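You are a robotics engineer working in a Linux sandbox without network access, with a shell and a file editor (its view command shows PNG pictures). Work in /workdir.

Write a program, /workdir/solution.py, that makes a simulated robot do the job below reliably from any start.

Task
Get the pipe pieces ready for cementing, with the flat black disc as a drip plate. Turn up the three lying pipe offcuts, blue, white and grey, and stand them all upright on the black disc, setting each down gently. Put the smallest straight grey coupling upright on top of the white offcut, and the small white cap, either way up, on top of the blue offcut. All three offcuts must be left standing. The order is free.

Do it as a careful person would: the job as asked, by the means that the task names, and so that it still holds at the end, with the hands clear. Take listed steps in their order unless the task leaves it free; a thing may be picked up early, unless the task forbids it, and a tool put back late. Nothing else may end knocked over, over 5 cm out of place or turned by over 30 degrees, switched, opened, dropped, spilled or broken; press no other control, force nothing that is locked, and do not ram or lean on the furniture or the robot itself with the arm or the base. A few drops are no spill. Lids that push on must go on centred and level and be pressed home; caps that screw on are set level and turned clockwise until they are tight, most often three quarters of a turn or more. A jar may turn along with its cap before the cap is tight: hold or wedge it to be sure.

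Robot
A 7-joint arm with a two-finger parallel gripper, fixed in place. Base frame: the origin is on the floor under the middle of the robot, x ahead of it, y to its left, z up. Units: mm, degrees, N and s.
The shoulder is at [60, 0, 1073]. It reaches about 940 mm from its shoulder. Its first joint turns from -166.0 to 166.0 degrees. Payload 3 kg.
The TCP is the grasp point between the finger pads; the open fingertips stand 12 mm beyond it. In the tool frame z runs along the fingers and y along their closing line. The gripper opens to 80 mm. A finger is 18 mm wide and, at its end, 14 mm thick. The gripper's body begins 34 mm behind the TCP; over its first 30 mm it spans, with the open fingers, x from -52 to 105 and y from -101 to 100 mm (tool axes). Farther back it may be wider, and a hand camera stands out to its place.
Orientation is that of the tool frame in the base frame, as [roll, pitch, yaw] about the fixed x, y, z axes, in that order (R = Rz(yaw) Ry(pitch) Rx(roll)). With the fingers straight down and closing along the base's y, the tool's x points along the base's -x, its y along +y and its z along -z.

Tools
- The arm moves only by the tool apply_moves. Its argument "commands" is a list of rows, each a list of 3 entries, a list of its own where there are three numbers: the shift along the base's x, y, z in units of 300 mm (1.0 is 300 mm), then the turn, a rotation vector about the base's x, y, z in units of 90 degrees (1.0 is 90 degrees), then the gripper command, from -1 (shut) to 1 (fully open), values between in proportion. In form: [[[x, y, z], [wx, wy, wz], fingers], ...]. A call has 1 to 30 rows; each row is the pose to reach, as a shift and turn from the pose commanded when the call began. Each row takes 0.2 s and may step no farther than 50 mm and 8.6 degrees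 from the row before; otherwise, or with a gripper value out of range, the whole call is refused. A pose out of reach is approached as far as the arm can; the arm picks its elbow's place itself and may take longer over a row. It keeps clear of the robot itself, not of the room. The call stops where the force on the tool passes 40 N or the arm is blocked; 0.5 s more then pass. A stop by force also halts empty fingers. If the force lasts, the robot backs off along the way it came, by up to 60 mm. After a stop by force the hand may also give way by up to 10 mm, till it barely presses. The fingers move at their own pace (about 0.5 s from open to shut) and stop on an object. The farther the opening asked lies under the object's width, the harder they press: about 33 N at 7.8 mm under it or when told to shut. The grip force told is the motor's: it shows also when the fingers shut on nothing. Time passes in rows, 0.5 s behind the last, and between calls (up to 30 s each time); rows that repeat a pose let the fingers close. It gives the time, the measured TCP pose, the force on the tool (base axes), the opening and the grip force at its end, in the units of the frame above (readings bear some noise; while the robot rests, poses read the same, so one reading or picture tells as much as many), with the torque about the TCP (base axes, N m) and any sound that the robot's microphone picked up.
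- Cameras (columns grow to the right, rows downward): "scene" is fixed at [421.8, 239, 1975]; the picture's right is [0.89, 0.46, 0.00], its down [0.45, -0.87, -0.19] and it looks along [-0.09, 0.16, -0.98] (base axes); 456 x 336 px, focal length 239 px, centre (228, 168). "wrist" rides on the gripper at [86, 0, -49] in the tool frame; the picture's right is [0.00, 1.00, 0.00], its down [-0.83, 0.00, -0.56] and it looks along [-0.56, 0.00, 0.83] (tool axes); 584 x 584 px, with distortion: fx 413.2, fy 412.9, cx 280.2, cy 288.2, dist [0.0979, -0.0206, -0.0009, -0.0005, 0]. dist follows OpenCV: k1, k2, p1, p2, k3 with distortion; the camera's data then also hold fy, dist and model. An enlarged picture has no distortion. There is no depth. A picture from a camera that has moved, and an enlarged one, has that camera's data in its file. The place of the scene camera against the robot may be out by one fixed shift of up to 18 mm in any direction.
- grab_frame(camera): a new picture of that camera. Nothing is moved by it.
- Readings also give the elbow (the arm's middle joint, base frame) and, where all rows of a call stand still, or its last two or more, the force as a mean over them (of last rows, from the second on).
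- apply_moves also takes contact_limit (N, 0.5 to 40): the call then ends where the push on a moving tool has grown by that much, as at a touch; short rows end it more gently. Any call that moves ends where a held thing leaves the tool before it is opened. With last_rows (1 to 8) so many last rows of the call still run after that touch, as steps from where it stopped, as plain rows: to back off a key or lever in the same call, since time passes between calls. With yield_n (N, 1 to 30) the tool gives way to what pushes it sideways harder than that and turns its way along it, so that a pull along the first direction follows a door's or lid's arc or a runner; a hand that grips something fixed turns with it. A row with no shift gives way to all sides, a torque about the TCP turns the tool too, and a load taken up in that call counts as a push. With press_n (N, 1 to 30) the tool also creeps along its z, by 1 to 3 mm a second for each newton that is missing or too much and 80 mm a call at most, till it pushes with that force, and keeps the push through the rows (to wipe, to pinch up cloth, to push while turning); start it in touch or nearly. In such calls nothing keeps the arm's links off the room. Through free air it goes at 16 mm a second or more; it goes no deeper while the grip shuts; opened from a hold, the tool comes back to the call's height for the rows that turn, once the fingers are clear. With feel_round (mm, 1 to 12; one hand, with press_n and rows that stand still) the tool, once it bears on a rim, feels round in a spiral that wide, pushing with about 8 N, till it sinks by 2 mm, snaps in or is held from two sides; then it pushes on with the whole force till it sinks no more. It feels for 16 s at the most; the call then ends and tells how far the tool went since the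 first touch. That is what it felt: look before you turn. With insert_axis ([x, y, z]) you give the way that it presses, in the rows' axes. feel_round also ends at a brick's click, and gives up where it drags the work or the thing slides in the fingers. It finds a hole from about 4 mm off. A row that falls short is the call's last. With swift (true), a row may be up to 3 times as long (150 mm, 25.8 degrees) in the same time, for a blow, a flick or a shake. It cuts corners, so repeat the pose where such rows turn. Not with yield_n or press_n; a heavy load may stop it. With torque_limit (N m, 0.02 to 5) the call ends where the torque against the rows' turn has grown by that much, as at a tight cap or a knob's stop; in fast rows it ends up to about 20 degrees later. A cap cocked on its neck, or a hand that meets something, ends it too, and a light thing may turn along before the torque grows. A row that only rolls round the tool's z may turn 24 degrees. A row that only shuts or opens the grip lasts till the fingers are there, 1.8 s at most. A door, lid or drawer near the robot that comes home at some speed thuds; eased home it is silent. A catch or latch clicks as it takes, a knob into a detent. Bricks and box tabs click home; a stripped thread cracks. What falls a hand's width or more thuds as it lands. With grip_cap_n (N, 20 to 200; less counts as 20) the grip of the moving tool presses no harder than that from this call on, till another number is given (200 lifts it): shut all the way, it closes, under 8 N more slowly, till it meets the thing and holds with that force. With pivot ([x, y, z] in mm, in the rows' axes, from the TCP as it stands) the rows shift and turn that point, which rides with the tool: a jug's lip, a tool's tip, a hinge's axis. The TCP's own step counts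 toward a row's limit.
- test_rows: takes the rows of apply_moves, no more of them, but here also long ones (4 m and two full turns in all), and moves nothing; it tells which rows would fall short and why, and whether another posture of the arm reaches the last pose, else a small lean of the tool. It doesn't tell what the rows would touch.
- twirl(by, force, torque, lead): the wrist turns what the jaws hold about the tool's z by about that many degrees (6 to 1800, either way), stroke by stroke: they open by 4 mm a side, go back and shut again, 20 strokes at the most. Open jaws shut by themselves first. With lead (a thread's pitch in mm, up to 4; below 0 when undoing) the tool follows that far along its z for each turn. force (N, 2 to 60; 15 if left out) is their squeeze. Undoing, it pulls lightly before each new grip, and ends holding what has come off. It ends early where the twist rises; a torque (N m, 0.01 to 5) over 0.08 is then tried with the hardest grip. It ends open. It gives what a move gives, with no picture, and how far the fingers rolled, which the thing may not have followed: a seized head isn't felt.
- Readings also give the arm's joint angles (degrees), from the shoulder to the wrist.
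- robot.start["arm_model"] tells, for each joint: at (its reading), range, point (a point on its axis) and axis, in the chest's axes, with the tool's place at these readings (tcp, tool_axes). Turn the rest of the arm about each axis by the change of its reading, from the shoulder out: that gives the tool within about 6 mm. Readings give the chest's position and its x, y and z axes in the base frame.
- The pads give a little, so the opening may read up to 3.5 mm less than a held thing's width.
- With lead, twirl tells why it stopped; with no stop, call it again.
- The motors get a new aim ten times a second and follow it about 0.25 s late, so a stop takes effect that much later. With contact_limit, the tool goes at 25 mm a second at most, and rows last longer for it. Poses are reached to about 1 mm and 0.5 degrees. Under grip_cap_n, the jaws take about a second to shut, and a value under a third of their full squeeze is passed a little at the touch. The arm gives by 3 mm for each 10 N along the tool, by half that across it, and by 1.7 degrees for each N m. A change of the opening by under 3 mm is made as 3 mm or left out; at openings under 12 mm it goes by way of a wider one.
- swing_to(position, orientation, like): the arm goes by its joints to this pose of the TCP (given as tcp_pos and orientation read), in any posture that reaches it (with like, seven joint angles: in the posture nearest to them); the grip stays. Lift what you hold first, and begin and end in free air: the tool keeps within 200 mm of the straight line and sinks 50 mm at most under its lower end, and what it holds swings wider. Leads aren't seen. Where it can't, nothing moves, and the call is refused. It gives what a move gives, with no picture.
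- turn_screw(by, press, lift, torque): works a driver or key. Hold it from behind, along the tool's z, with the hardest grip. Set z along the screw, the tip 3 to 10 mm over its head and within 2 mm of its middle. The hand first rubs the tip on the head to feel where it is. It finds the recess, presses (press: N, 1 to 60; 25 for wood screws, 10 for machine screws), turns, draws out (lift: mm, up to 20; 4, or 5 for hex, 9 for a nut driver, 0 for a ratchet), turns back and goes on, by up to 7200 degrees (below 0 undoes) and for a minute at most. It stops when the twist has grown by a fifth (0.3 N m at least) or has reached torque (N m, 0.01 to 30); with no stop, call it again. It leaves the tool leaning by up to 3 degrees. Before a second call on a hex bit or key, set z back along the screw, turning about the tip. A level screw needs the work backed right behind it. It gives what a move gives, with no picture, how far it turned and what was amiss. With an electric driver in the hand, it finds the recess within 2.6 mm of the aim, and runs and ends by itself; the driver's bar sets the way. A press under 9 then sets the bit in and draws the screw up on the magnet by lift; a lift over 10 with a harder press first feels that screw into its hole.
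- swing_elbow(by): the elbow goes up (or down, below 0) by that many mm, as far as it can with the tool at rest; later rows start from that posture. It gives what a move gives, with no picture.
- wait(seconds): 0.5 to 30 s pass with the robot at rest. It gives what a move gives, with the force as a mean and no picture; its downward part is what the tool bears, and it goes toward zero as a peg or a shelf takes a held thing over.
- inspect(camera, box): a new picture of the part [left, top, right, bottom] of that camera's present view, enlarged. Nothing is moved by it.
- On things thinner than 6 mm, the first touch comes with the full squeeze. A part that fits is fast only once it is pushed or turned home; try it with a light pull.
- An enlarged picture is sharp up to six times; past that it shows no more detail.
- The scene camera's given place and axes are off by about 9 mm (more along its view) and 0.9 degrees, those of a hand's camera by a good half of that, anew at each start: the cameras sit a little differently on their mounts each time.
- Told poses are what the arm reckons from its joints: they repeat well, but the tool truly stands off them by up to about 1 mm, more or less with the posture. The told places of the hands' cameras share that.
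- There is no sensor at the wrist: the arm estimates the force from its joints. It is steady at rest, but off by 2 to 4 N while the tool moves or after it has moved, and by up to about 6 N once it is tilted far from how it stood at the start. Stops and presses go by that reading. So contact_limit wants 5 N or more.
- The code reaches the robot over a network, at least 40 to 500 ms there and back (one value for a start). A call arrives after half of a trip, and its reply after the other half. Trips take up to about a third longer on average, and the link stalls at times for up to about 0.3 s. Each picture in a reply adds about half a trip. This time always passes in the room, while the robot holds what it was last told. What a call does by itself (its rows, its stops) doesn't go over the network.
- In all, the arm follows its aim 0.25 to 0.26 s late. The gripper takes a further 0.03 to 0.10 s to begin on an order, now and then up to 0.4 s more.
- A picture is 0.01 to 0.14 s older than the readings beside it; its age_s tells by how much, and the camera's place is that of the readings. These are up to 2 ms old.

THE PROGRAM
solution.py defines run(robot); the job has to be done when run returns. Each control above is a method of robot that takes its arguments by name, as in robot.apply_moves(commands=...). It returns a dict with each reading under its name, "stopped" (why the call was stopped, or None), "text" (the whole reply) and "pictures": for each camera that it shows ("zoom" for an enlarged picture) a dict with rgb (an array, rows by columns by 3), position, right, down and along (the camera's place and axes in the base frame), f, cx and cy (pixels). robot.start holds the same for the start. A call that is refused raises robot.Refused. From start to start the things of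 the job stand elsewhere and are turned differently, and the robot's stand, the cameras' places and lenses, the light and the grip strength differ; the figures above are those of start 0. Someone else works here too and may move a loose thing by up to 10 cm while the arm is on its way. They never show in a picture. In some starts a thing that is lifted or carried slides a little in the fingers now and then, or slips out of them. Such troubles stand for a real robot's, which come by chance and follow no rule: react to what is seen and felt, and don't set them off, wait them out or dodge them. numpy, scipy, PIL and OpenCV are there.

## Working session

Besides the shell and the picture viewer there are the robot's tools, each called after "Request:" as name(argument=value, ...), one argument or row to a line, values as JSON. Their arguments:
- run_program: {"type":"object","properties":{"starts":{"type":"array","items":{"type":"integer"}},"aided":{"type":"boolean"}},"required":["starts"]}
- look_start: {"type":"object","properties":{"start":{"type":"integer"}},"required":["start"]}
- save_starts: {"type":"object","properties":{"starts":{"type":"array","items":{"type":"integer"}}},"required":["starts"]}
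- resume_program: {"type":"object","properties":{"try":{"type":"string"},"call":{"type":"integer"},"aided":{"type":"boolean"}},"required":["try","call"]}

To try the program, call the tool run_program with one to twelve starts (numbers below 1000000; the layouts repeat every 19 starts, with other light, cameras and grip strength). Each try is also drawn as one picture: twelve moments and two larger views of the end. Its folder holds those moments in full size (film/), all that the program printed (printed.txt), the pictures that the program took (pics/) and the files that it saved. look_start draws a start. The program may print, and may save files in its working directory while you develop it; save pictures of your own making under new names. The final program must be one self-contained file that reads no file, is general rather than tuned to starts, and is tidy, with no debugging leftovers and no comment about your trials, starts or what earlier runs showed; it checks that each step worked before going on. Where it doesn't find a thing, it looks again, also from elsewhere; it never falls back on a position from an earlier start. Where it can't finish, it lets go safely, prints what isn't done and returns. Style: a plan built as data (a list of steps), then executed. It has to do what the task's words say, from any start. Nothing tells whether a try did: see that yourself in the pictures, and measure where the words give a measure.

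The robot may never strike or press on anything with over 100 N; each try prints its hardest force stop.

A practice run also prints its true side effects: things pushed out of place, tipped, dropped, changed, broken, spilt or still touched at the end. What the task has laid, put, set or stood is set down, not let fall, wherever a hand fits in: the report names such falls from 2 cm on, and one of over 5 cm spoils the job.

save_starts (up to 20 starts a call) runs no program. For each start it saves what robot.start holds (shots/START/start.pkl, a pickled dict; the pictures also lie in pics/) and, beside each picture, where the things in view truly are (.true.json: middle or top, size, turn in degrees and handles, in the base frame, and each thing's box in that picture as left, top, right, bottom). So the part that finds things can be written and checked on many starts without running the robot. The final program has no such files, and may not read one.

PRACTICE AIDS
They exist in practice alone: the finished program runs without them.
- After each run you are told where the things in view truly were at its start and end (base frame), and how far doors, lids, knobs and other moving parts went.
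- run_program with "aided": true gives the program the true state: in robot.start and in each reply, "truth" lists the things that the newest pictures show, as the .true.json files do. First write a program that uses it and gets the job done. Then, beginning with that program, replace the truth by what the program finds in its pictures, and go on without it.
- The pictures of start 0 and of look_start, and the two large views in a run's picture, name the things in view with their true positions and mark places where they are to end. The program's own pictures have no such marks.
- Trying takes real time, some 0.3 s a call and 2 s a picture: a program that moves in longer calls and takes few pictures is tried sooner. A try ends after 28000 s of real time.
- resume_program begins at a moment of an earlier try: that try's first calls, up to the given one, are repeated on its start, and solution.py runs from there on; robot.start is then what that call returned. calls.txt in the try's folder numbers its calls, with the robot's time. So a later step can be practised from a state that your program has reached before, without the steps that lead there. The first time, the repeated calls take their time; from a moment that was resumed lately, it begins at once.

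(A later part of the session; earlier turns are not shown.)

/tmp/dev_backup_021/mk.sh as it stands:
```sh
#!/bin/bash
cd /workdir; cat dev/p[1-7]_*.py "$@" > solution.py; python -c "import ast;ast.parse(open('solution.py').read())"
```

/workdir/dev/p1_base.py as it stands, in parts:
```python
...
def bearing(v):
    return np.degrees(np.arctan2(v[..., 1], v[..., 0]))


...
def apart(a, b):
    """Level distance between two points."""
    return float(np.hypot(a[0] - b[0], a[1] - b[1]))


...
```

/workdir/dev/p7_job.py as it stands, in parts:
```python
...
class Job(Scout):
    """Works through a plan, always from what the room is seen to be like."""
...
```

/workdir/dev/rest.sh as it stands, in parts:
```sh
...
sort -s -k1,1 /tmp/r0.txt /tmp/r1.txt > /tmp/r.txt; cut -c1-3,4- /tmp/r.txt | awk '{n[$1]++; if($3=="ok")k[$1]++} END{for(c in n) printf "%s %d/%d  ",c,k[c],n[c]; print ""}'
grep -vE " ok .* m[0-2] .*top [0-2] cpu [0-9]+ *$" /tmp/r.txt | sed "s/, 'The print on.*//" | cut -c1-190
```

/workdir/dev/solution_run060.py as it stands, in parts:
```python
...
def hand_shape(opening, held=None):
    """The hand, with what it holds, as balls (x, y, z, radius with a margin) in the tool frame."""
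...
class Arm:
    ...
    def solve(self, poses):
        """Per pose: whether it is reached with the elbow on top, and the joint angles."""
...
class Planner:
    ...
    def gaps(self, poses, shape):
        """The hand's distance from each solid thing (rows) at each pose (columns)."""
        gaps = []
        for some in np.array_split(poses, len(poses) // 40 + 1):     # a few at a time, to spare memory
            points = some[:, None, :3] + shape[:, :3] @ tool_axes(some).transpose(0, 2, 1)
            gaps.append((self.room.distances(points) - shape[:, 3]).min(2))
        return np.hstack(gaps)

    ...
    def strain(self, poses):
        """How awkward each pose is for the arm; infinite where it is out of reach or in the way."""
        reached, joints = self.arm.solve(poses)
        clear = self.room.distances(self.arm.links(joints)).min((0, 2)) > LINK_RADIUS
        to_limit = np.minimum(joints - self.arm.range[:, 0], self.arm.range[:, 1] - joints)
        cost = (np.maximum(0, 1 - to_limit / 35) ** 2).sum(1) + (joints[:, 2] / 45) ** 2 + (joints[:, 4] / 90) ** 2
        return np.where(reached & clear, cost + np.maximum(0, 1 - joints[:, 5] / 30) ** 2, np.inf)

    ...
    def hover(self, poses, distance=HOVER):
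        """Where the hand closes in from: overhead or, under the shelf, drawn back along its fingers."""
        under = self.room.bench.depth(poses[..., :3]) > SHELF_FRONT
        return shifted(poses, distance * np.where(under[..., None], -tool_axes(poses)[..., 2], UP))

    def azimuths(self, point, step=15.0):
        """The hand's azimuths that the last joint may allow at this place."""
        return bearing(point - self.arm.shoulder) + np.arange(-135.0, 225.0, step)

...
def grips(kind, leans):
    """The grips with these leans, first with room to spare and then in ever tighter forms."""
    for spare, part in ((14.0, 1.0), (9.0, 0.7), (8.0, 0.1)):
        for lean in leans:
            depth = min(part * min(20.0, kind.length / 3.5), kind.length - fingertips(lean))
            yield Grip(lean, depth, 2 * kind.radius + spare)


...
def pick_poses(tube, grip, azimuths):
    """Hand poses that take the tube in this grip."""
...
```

View /tmp/sheet_a.png

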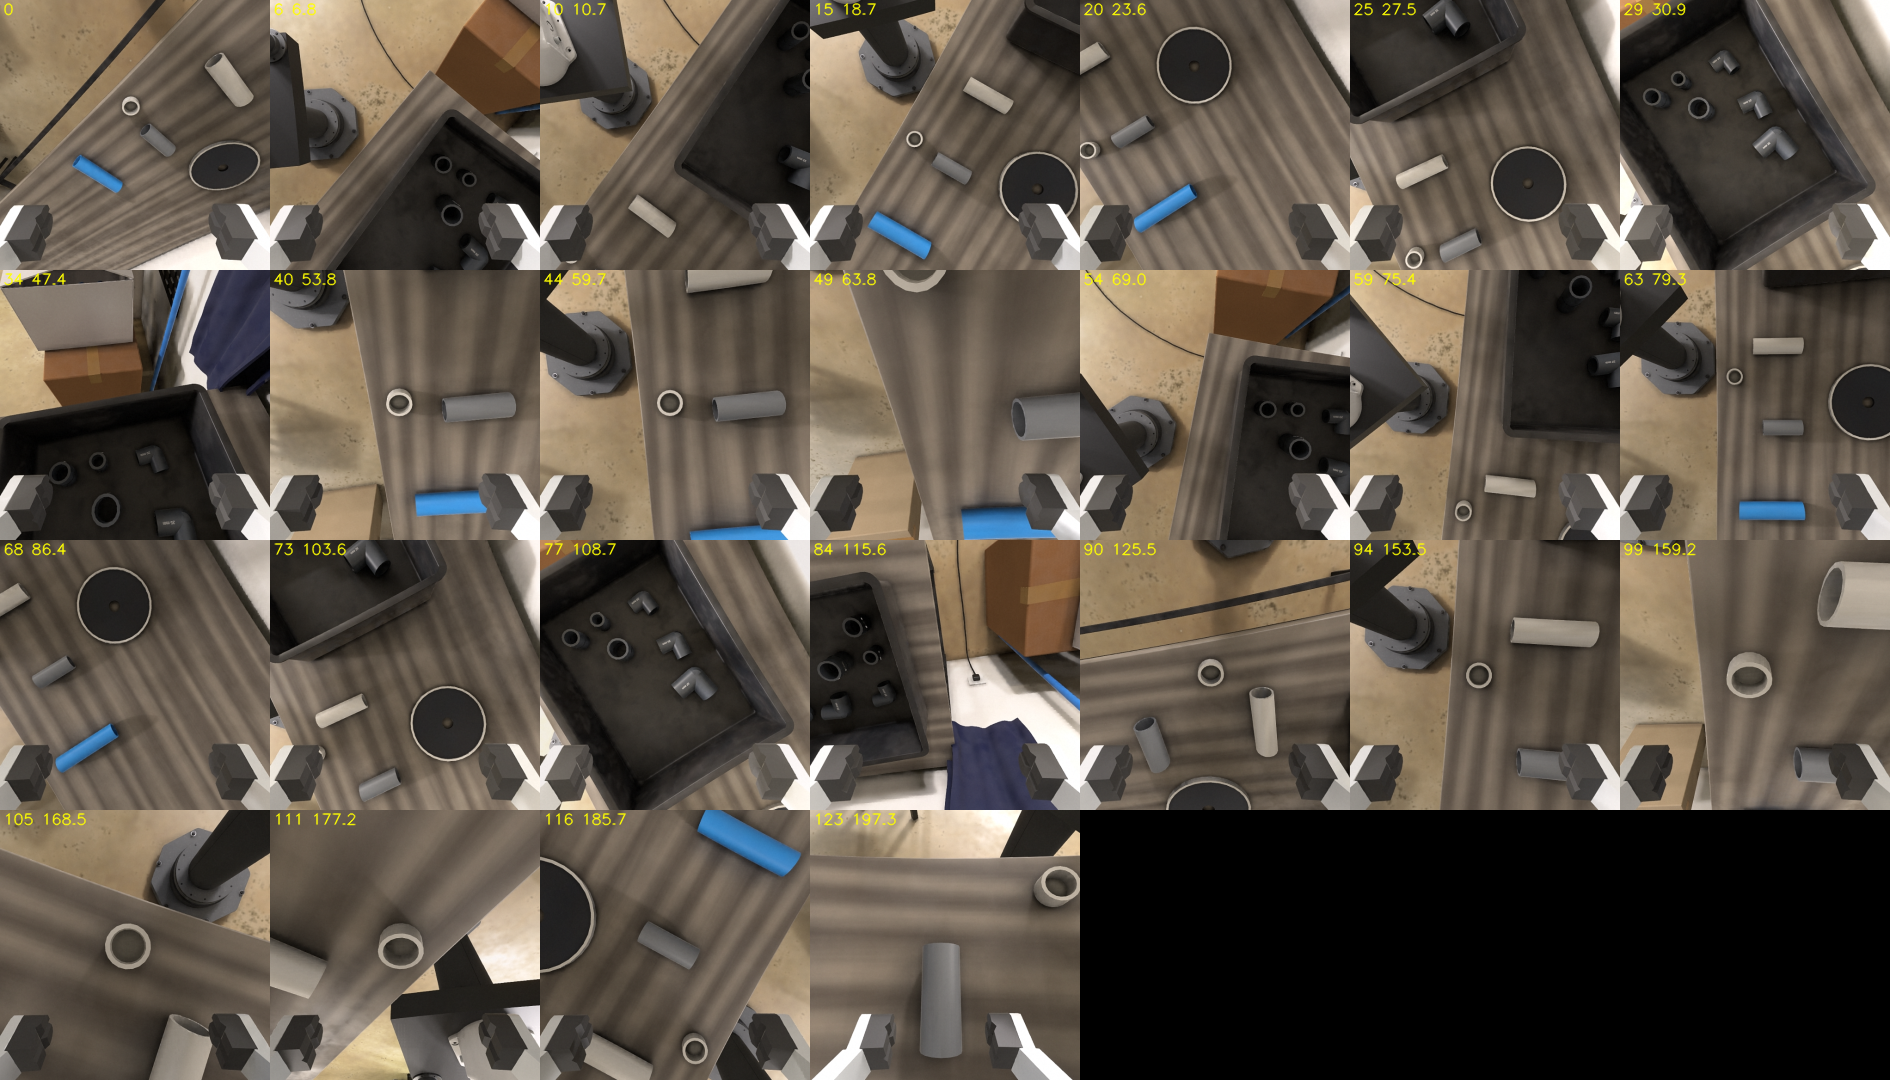

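```bash
sort -s -k1,1 /tmp/r0.txt /tmp/r1.txt | sed "s/, 'The print on.*//" | cut -c1-190
```

```text
A 0 FAIL yaw 45 front 436 d 148 a -219 up m12 calls 133 rakes 0 top 0 cpu 118  {'found no way to take the it.': 12
A 1 FAIL yaw 45 front 436 d 195 a -216 up m12 calls 129 rakes 0 top 0 cpu 139  {'found no way to take the it.': 12
A 2 ok   yaw 0 front 386 d 158 a -225 ax 91 m0 calls 42 rakes 0 top 0 cpu 3  
A 3 ok   yaw 45 front 386 d 317 a -218 ax 105 m1 calls 74 rakes 0 top 0 cpu 9  
A 5 ok   yaw 45 front 386 d 288 a -222 ax 127 m0 calls 58 rakes 0 top 0 cpu 5  
A 6 ok   yaw 45 front 386 d 250 a -213 up m2 calls 87 rakes 0 top 0 cpu 7  
A 7 FAIL yaw 0 front 436 d 356 a -217 ax 39 m12 calls 265 rakes 0 top 0 cpu 27  
A 8 FAIL yaw 45 front 436 d 178 a -217 up m12 calls 110 rakes 0 top 0 cpu 140  {'found no way to take the it.': 12
B 0 FAIL yaw 45 front 436 d 409 a -205 up m12 calls 29 rakes 0 top 0 cpu 123  {'found no way to take the it.': 12
B 1 FAIL yaw 45 front 436 d 398 a -208 up m12 calls 28 rakes 0 top 0 cpu 122  {'found no way to take the it.': 12
B 2 ok   yaw 0 front 386 d 401 a -213 ax 52 m5 calls 684 rakes 1 top 30 cpu 216  {"the it is still out of the fingers' reac": 5
B 5 FAIL yaw 45 front 386 d 390 a -213 ax 166 m12 calls 30 rakes 0 top 0 cpu 60  {'found no way to take the it.': 12}
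B 6 ok   yaw 45 front 386 d 421 a -208 ax 81 m5 calls 402 rakes 0 top 15 cpu 214  {"the it is still out of the fingers' reac": 1, 'the it was not found.': 1}
B 7 ok   yaw 0 front 436 d 436 a -234 ax 38 m1 calls 241 rakes 0 top 4 cpu 47  
C 0 ok   yaw 45 front 436 d 455 a -579 ax 49 m0 calls 111 rakes 0 top 0 cpu 11  
C 1 FAIL yaw 45 front 436 d 533 a -486 ax 96 m12 calls 37 rakes 0 top 0 cpu 47  {'found no way to take the it.': 12
C 2 ok   yaw 0 front 386 d 405 a -565 ax 6 m0 calls 32 rakes 0 top 0 cpu 6  
C 5 FAIL yaw 45 front 386 d 527 a -317 ax 121 m12 calls 29 rakes 0 top 0 cpu 32  {'found no way to take the it.': 12
C 6 ok   yaw 45 front 386 d 445 a -432 ax 110 m2 calls 144 rakes 0 top 0 cpu 16 ['hand'] {'found no clear way.': 2}
C 7 ok   yaw 0 front 436 d 470 a -256 up m1 calls 148 rakes 1 top 0 cpu 14  
D 0 ok   yaw 45 front 436 d 443 a -222 ax 76 m0 calls 123 rakes 0 top 0 cpu 11  
D 1 FAIL yaw 45 front 436 d 452 a -112 ax 40 m12 calls 28 rakes 0 top 0 cpu 25  {'found no way to take the it.': 12
D 2 FAIL yaw 0 front 386 d 427 a -146 ax 91 m12 calls 36 rakes 0 top 0 cpu 60  {'found no way to take the it.': 12
D 5 ok   yaw 45 front 386 d 475 a -222 up m2 calls 107 rakes 1 top 0 cpu 9  
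D 6 FAIL yaw 45 front 386 d 452 a -141 ax 80 m12 calls 31 rakes 0 top 0 cpu 32  {'found no way to take the it.': 12
D 7 FAIL yaw 0 front 436 d 513 a -224 ax 107 m12 calls 33 rakes 0 top 0 cpu 50  {'found no way to take the it.': 12
E 0 ok   yaw 45 front 436 d 224 a 173 ax 110 m0 calls 75 rakes 1 top 0 cpu 12 ['hand'] 
E 1 ok   yaw 45 front 436 d 151 a -101 up m0 calls 39 rakes 0 top 0 cpu 3  
E 2 FAIL yaw 0 front 386 d 219 a 17 ax 148 m12 calls 241 rakes 0 top 0 cpu 25  
E 5 FAIL yaw 45 front 386 d 229 a 175 ax 28 m12 calls 424 rakes 1 top 6 cpu 55 ['hand'] {"the it is still out of the fingers' reac": 1}
E 6 ok   yaw 45 front 386 d 120 a 52 up m1 calls 73 rakes 0 top 0 cpu 5  
E 7 ok   yaw 0 front 436 d 247 a -38 up m2 calls 91 rakes 0 top 0 cpu 7  
F 0 ok   yaw 45 front 436 d 407 a -493 up m1 calls 107 rakes 0 top 0 cpu 12  
F 1 ok   yaw 45 front 436 d 318 a -269 ax 80 m0 calls 135 rakes 0 top 0 cpu 13  
F 2 ok   yaw 0 front 386 d 367 a -395 ax 94 m0 calls 72 rakes 0 top 0 cpu 5  
F 5 ok   yaw 45 front 386 d 299 a -501 up m2 calls 93 rakes 0 top 0 cpu 6  
F 6 ok   yaw 45 front 386 d 276 a -432 ax 131 m0 calls 65 rakes 0 top 0 cpu 7  
F 7 ok   yaw 0 front 436 d 479 a -505 ax 158 m3 calls 571 rakes 0 top 14 cpu 167  {"the it is still out of the fingers' reac": 2}
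G 0 ok   yaw 45 front 436 d 56 a -242 up m1 calls 76 rakes 0 top 0 cpu 4  
G 1 ok   yaw 45 front 436 d 42 a -175 ax 179 m2 calls 106 rakes 0 top 0 cpu 9  
G 2 FAIL yaw 0 front 386 d 64 a -181 ax 37 m12 calls 305 rakes 1 top 0 cpu 35 ['hand'] 
G 5 ok   yaw 45 front 386 d 50 a -100 ax 13 m0 calls 55 rakes 0 top 0 cpu 5  
G 6 FAIL yaw 45 front 386 d 41 a -271 ax 40 m12 calls 268 rakes 0 top 0 cpu 23  
G 7 ok   yaw 0 front 436 d 28 a -198 ax 99 m0 calls 50 rakes 0 top 0 cpu 4  
```

```bash
kill -- -$(cat /tmp/bash_jobs.1000/7e9b909bda56/pid); cd /workdir; cat > /tmp/dbg.py <<'E'
MOST_MISHAPS=3
_cg=Job.choose_grip
def cg(s,kind,step=None):
    t=s.room.tubes[kind]; pl=s.planner; print('TUBE',t.centre.round(),t.axis.round(2),t.way,'bearing',bearing(t.centre-pl.arm.shoulder).round(),'reach',round(apart(t.centre,pl.arm.shoulder)))
    for lean in ((42,58,70,-60) if not t.upright else (8,-15,-25,25,-35,35,-45)):
        for grip in list(grips(kind,[lean]))[::2]:
            poses=pick_poses(t,grip,pl.azimuths(t.centre,7.5))
            if not len(poses): continue
            g=pl.gaps(poses,hand_shape(grip.opening)); ok,q=pl.arm.solve(poses); st=pl.strain(poses); hv=pl.hover(poses); g2=pl.gaps(hv,hand_shape(grip.opening)); st2=pl.strain(hv)
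            for i in (range(len(poses)) if len(poses)<4 else np.argsort(-g.min(0))[:3]): print('  ',lean,round(grip.depth),poses[i,3:5].round(),'gap',g[:,i].min().round(1),g[:,i].argmin(),'hover',g2[:,i].min().round(1),'reach',ok[i],q[i].round(),st[i].round(1),st2[i].round(1))
    return _cg(s,kind,step)
Job.choose_grip=cg
E
python dev/t_rest.py COUPLING G 6 1 /tmp/dbg.py -v | grep -v '^     \[' | sed -n 14,34p; python dev/t_rest.py COUPLING A 0 1 /tmp/dbg.py -v | grep -v '^     \[' | head -46
```

```text
> choose_grip smallest coupling smallest coupling
  GRIP (Grip(lean=90, depth=11.142857142857142, opening=42.0, askew=False), array([374., 238., 874.,  85.,   0.,   0.]))
> pick smallest coupling
> put_aside
> set_down
> find smallest coupling
TUBE [478. 223. 873.] [ 0.88  0.47 -0.  ] -1 bearing 28.0 reach 474
   42 11 [208. -48.] gap 1.0 0 hover 16.1 reach False [ 141.   94.  -70.  159.  150.   69. -201.] inf inf
   42 1 [208. -48.] gap 1.0 0 hover 16.7 reach False [ 144.   94.  -69.  160.  150.   69. -201.] inf inf
   58 11 [208. -32.] gap 1.0 0 hover 18.0 reach False [  29.    5.   -2.  160.   -5.    8. -176.] inf inf
   58 1 [208. -32.] gap 1.0 0 hover 16.7 reach False [  37.    7.  -25.  147. -109.    8.  -84.] inf inf
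   70 11 [ 28. -20.] gap 1.0 0 hover 42.6 reach True [ 28.  16.  -0. 125.  -0.  58.  -0.] 0.0 0.0
   70 11 [208. -20.] gap 1.0 0 hover 22.5 reach False [  28.    5.   -0.  156.   -0.    8. -180.] inf 0.7
   70 1 [ 28. -20.] gap 1.0 0 hover 41.7 reach True [ 28.  18.  -0. 123.  -0.  59.  -0.] 0.0 0.0
   70 1 [208. -20.] gap 1.0 0 hover 19.2 reach False [  28.    4.   -0.  158.   -0.    8. -180.] inf 0.8
   -60 11 [28. 30.] gap 1.0 0 hover 20.0 reach False [  38.    9.  -24.  146. -101.    8.   90.] inf inf
   -60 1 [28. 30.] gap 1.0 0 hover 17.8 reach False [  31.    9.  -15.  141. -128.    8.  111.] inf inf
> choose_grip smallest coupling smallest coupling
  GRIP (Grip(lean=90, depth=11.142857142857142, opening=42.0, askew=False), array([486., 227., 874.,  28.,   0.,   0.]))
> pick smallest coupling
> put_aside
> find smallest coupling
> read_way_up smallest coupling
TUBE [412. 413. 880.] [0. 0. 1.] 0 bearing 50.0 reach 543
   8 11 [-40.   8.] gap -5.5 2 hover -5.0 reach True [ 53.  15.  -2. 128. -13.  37. 101.] 0.3 0.2
   8 11 [-55.   8.] gap -7.0 2 hover -4.9 reach False [ 57.  16.  -6. 127.  -9.  40. 111.] inf inf
   8 11 [185.   8.] gap -7.3 2 hover -5.0 reach True [  47.   17.    1.  124.    7.   45. -142.] 0.0 0.0
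   8 1 [50.  8.] gap -5.8 2 hover -1.8 reach True [ 50.  12.   0. 134.   0.  26.  -0.] 0.0 0.0
   8 1 [-33.   8.] gap -5.9 2 hover -7.3 reach True [ 52.  14.  -2. 129. -13.  37.  94.] 0.1 0.1
   8 1 [117.   8.] gap -6.6 2 hover -7.0 reach True [ 47.  13.   2. 131.  13.  34. -79.] 0.0 0.0
   -15 11 [132. -15.] gap -6.4 2 hover -5.8 reach True [ 55.  16.  -3. 126. -21.  42. -63.] 0.1 0.0
   -15 11 [140. -15.] gap -7.0 2 hover -5.8 reach True [ 55.  16.  -3. 127. -23.  40. -69.] 0.1 0.1
   -15 11 [185. -15.] gap -7.4 2 hover -6.2 reach True [  54.   13.   -4.  135.  -25.   23. -112.] 0.1 0.1
   -15 1 [ 35. -15.] gap -5.6 2 hover -4.1 reach True [ 48.  20.   0. 116.   4.  58.  11.] 0.0 0.0
   -15 1 [ 50. -15.] gap -5.7 2 hover -1.8 reach True [ 50.  20.   0. 116.   0.  59.  -0.] 0.0 0.0
   -15 1 [147. -15.] gap -6.5 2 hover -7.3 reach True [ 55.  14.  -3. 129. -23.  38. -76.] 0.1 0.1
   -25 11 [-40. -25.] gap -1.7 2 hover -3.4 reach True [ 40.  17.   4. 126.  34.  45.  58.] 0.2 0.1
   -25 11 [-48. -25.] gap -3.5 2 hover -4.0 reach True [ 40.  16.   4. 128.  38.  41.  63.] 0.2 0.1
   -25 11 [-55. -25.] gap -4.8 2 hover -6.8 reach True [ 41.  15.   5. 130.  41.  38.  67.] 0.2 0.2
   -25 1 [-40. -25.] gap -1.6 2 hover -6.8 reach True [ 41.  16.   4. 126.  34.  46.  59.] 0.1 0.1
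   -25 1 [-48. -25.] gap -3.2 2 hover -7.3 reach True [ 41.  15.   4. 128.  37.  43.  64.] 0.2 0.1
   -25 1 [237. -25.] gap -5.9 2 hover -3.5 reach False [  40.   11.   12.  144.   17.    8. -201.] inf 1.1
   25 11 [-40.  25.] gap -6.8 2 hover -5.6 reach False [ 69.  18. -15. 126. -30.  44. 111.] inf inf
   25 11 [-78.  25.] gap -7.8 2 hover -6.6 reach False [ 96.  30. -44. 115.   2.  59. 111.] inf inf
   25 11 [140.  25.] gap -8.2 2 hover -3.4 reach True [  40.   17.    4.  126.   34.   45. -122.] 0.2 0.1
   25 1 [-40.  25.] gap -5.4 2 hover -5.2 reach False [ 68.  16. -13. 126. -31.  45. 111.] inf inf
   25 1 [222.  25.] gap -6.5 2 hover -12.0 reach True [  48.   26.    0.  107.    3.   72. -175.] 0.0 0.0
   25 1 [95. 25.] gap -7.5 2 hover -7.4 reach True [ 44.  12.   5. 136.  50.  21. -90.] 0.4 0.2
   -35 11 [-40. -35.] gap -2.7 2 hover -3.1 reach True [ 37.  19.   5. 123.  43.  52.  50.] 0.2 0.2
   -35 11 [-55. -35.] gap -2.8 2 hover -6.6 reach True [ 38.  16.   5. 129.  53.  43.  56.] 0.4 0.3
   -35 11 [-48. -35.] gap -3.2 2 hover -4.6 reach True [ 37.  18.   5. 126.  48.  48.  53.] 0.3 0.2
   -35 1 [-40. -35.] gap -2.6 2 hover -6.8 reach True [ 37.  18.   4. 123.  43.  53.  51.] 0.2 0.2
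   -35 1 [-33. -35.] gap -2.9 2 hover -6.4 reach True [ 37.  20.   4. 120.  39.  58.  47.] 0.2 0.2
   -35 1 [-48. -35.] gap -3.5 2 hover -7.3 reach True [ 37.  17.   5. 126.  47.  49.  54.] 0.3 0.2
   35 11 [-85.  35.] gap -8.1 2 hover -6.9 reach False [105.  45. -55. 106.  12.  73. 111.] inf inf
   35 11 [72. 35.] gap -8.1 2 hover -3.6 reach True [  52.   14.    3.  134.   99.    9. -114.] 1.7 1.1
   35 11 [-78.  35.] gap -8.3 2 hover -5.6 reach False [102.  39. -50. 109.   3.  68. 111.] inf inf
   35 1 [140.  35.] gap -6.3 2 hover -6.8 reach True [  37.   18.    4.  123.   43.   53. -129.] 0.2 0.2
   35 1 [-40.  35.] gap -6.9 2 hover -7.0 reach False [ 79.  19. -21. 124. -37.  50. 111.] inf inf
   35 1 [-48.  35.] gap -6.9 2 hover -5.7 reach False [ 83.  22. -26. 121. -31.  54. 111.] inf inf
   -45 11 [-48. -45.] gap -2.6 2 hover -4.6 reach True [ 33.  20.   6. 124.  56.  56.  45.] 0.4 0.4
   -45 11 [-33. -45.] gap -3.1 2 hover -5.7 reach True [ 33.  24.   5. 117.  45.  65.  42.] 0.3 0.2
   -45 11 [-55. -45.] gap -3.1 2 hover -5.7 reach True [ 34.  18.   6. 127.  62.  51.  46.] 0.5 0.4
   -45 1 [-33. -45.] gap -2.6 2 hover -6.3 reach True [ 33.  23.   5. 117.  45.  66.  42.] 0.3 0.2
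   -45 1 [-48. -45.] gap -2.9 2 hover -6.3 reach True [ 33.  19.   5. 124.  55.  56.  46.] 0.4 0.3
   -45 1 [-55. -45.] gap -3.2 2 hover -5.8 reach True [ 34.  17.   5. 128.  61.  51.  48.] 0.5 0.4
> choose_grip smallest coupling smallest coupling
```

```bash
cd /workdir; ls dev | head -100; wc -l dev/p[1-7]_*.py; cat dev/mk.sh; ps aux --sort=-%mem | head -5
```

```text
aided.py
crops.py
ed.py
fake.py
fdraw.py
force.py
force2.py
force3.py
fsum.py
lib.py
m1.py
mk.sh
mk_loads.py
old
old2
old3
old4
old5
old6
old7
p1_base.py
p2_plan.py
p3_picture.py
p4_vision.py
p5_hand.py
p6_scout.py
p7_job.py
probe_near.py
reach.sh
rep.py
res.py
res2.py
res3.py
res4.py
rest.sh
see.py
sheet.py
sheet2.py
sheet3.py
solution_good_10of10.py
solution_run045.py
solution_run046.py
solution_run053.py
solution_run060.py
spy.py
t_back.py
t_bench.py
t_bench2.py
t_bench3.py
t_cal.py
t_capload.py
t_capreg.py
t_col.py
t_corner.py
t_cover.py
t_dim.py
t_drift.py
t_drops.py
t_elbow.py
t_false.py
t_ik.py
t_j5.py
t_j5b.py
t_label.py
t_load.py
t_load2.py
t_loads.py
t_marks.py
t_moved.py
t_moves.py
t_ov.py
t_reach.py
t_rest.py
t_search.py
t_shift.py
t_slide.py
t_slide_set.py
t_strip.py
t_survey.py
t_track.py
t_tray.py
t_views.py
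tops.py
  355 dev/p1_base.py
  363 dev/p2_plan.py
  100 dev/p3_picture.py
  326 dev/p4_vision.py
  125 dev/p5_hand.py
  236 dev/p6_scout.py
  418 dev/p7_job.py
 1923 total
#!/bin/bash
cd /workdir; cat dev/p[1-7]_*.py "$@" > solution.py; mkdir -p /tmp/imp; cd /tmp/imp; python -c "import runpy;runpy.run_path('/workdir/solution.py')['run']" && echo built
USER       PID %CPU %MEM    VSZ   RSS TTY      STAT START   TIME COMMAND
root         1  0.3  0.3  67152 15068 ?        S<Ll Dec28   5:34 /process_api --firecracker-init --addr 0.0.0.0:2024 --max-ws-buffer-size 32768 --block-local-connections --log-vsock-port 5002 --control-vsock-port 5001 --listen-vsock-port 2024 --tcp-readiness-only --auth-required
agent    14825  0.0  0.1   7112  4228 ?        R    03:49   0:00 ps aux --sort=-%mem
agent      444  0.0  0.0   6032  3504 ?        Ss   Dec28   0:01 bash /dev/fd/3
```

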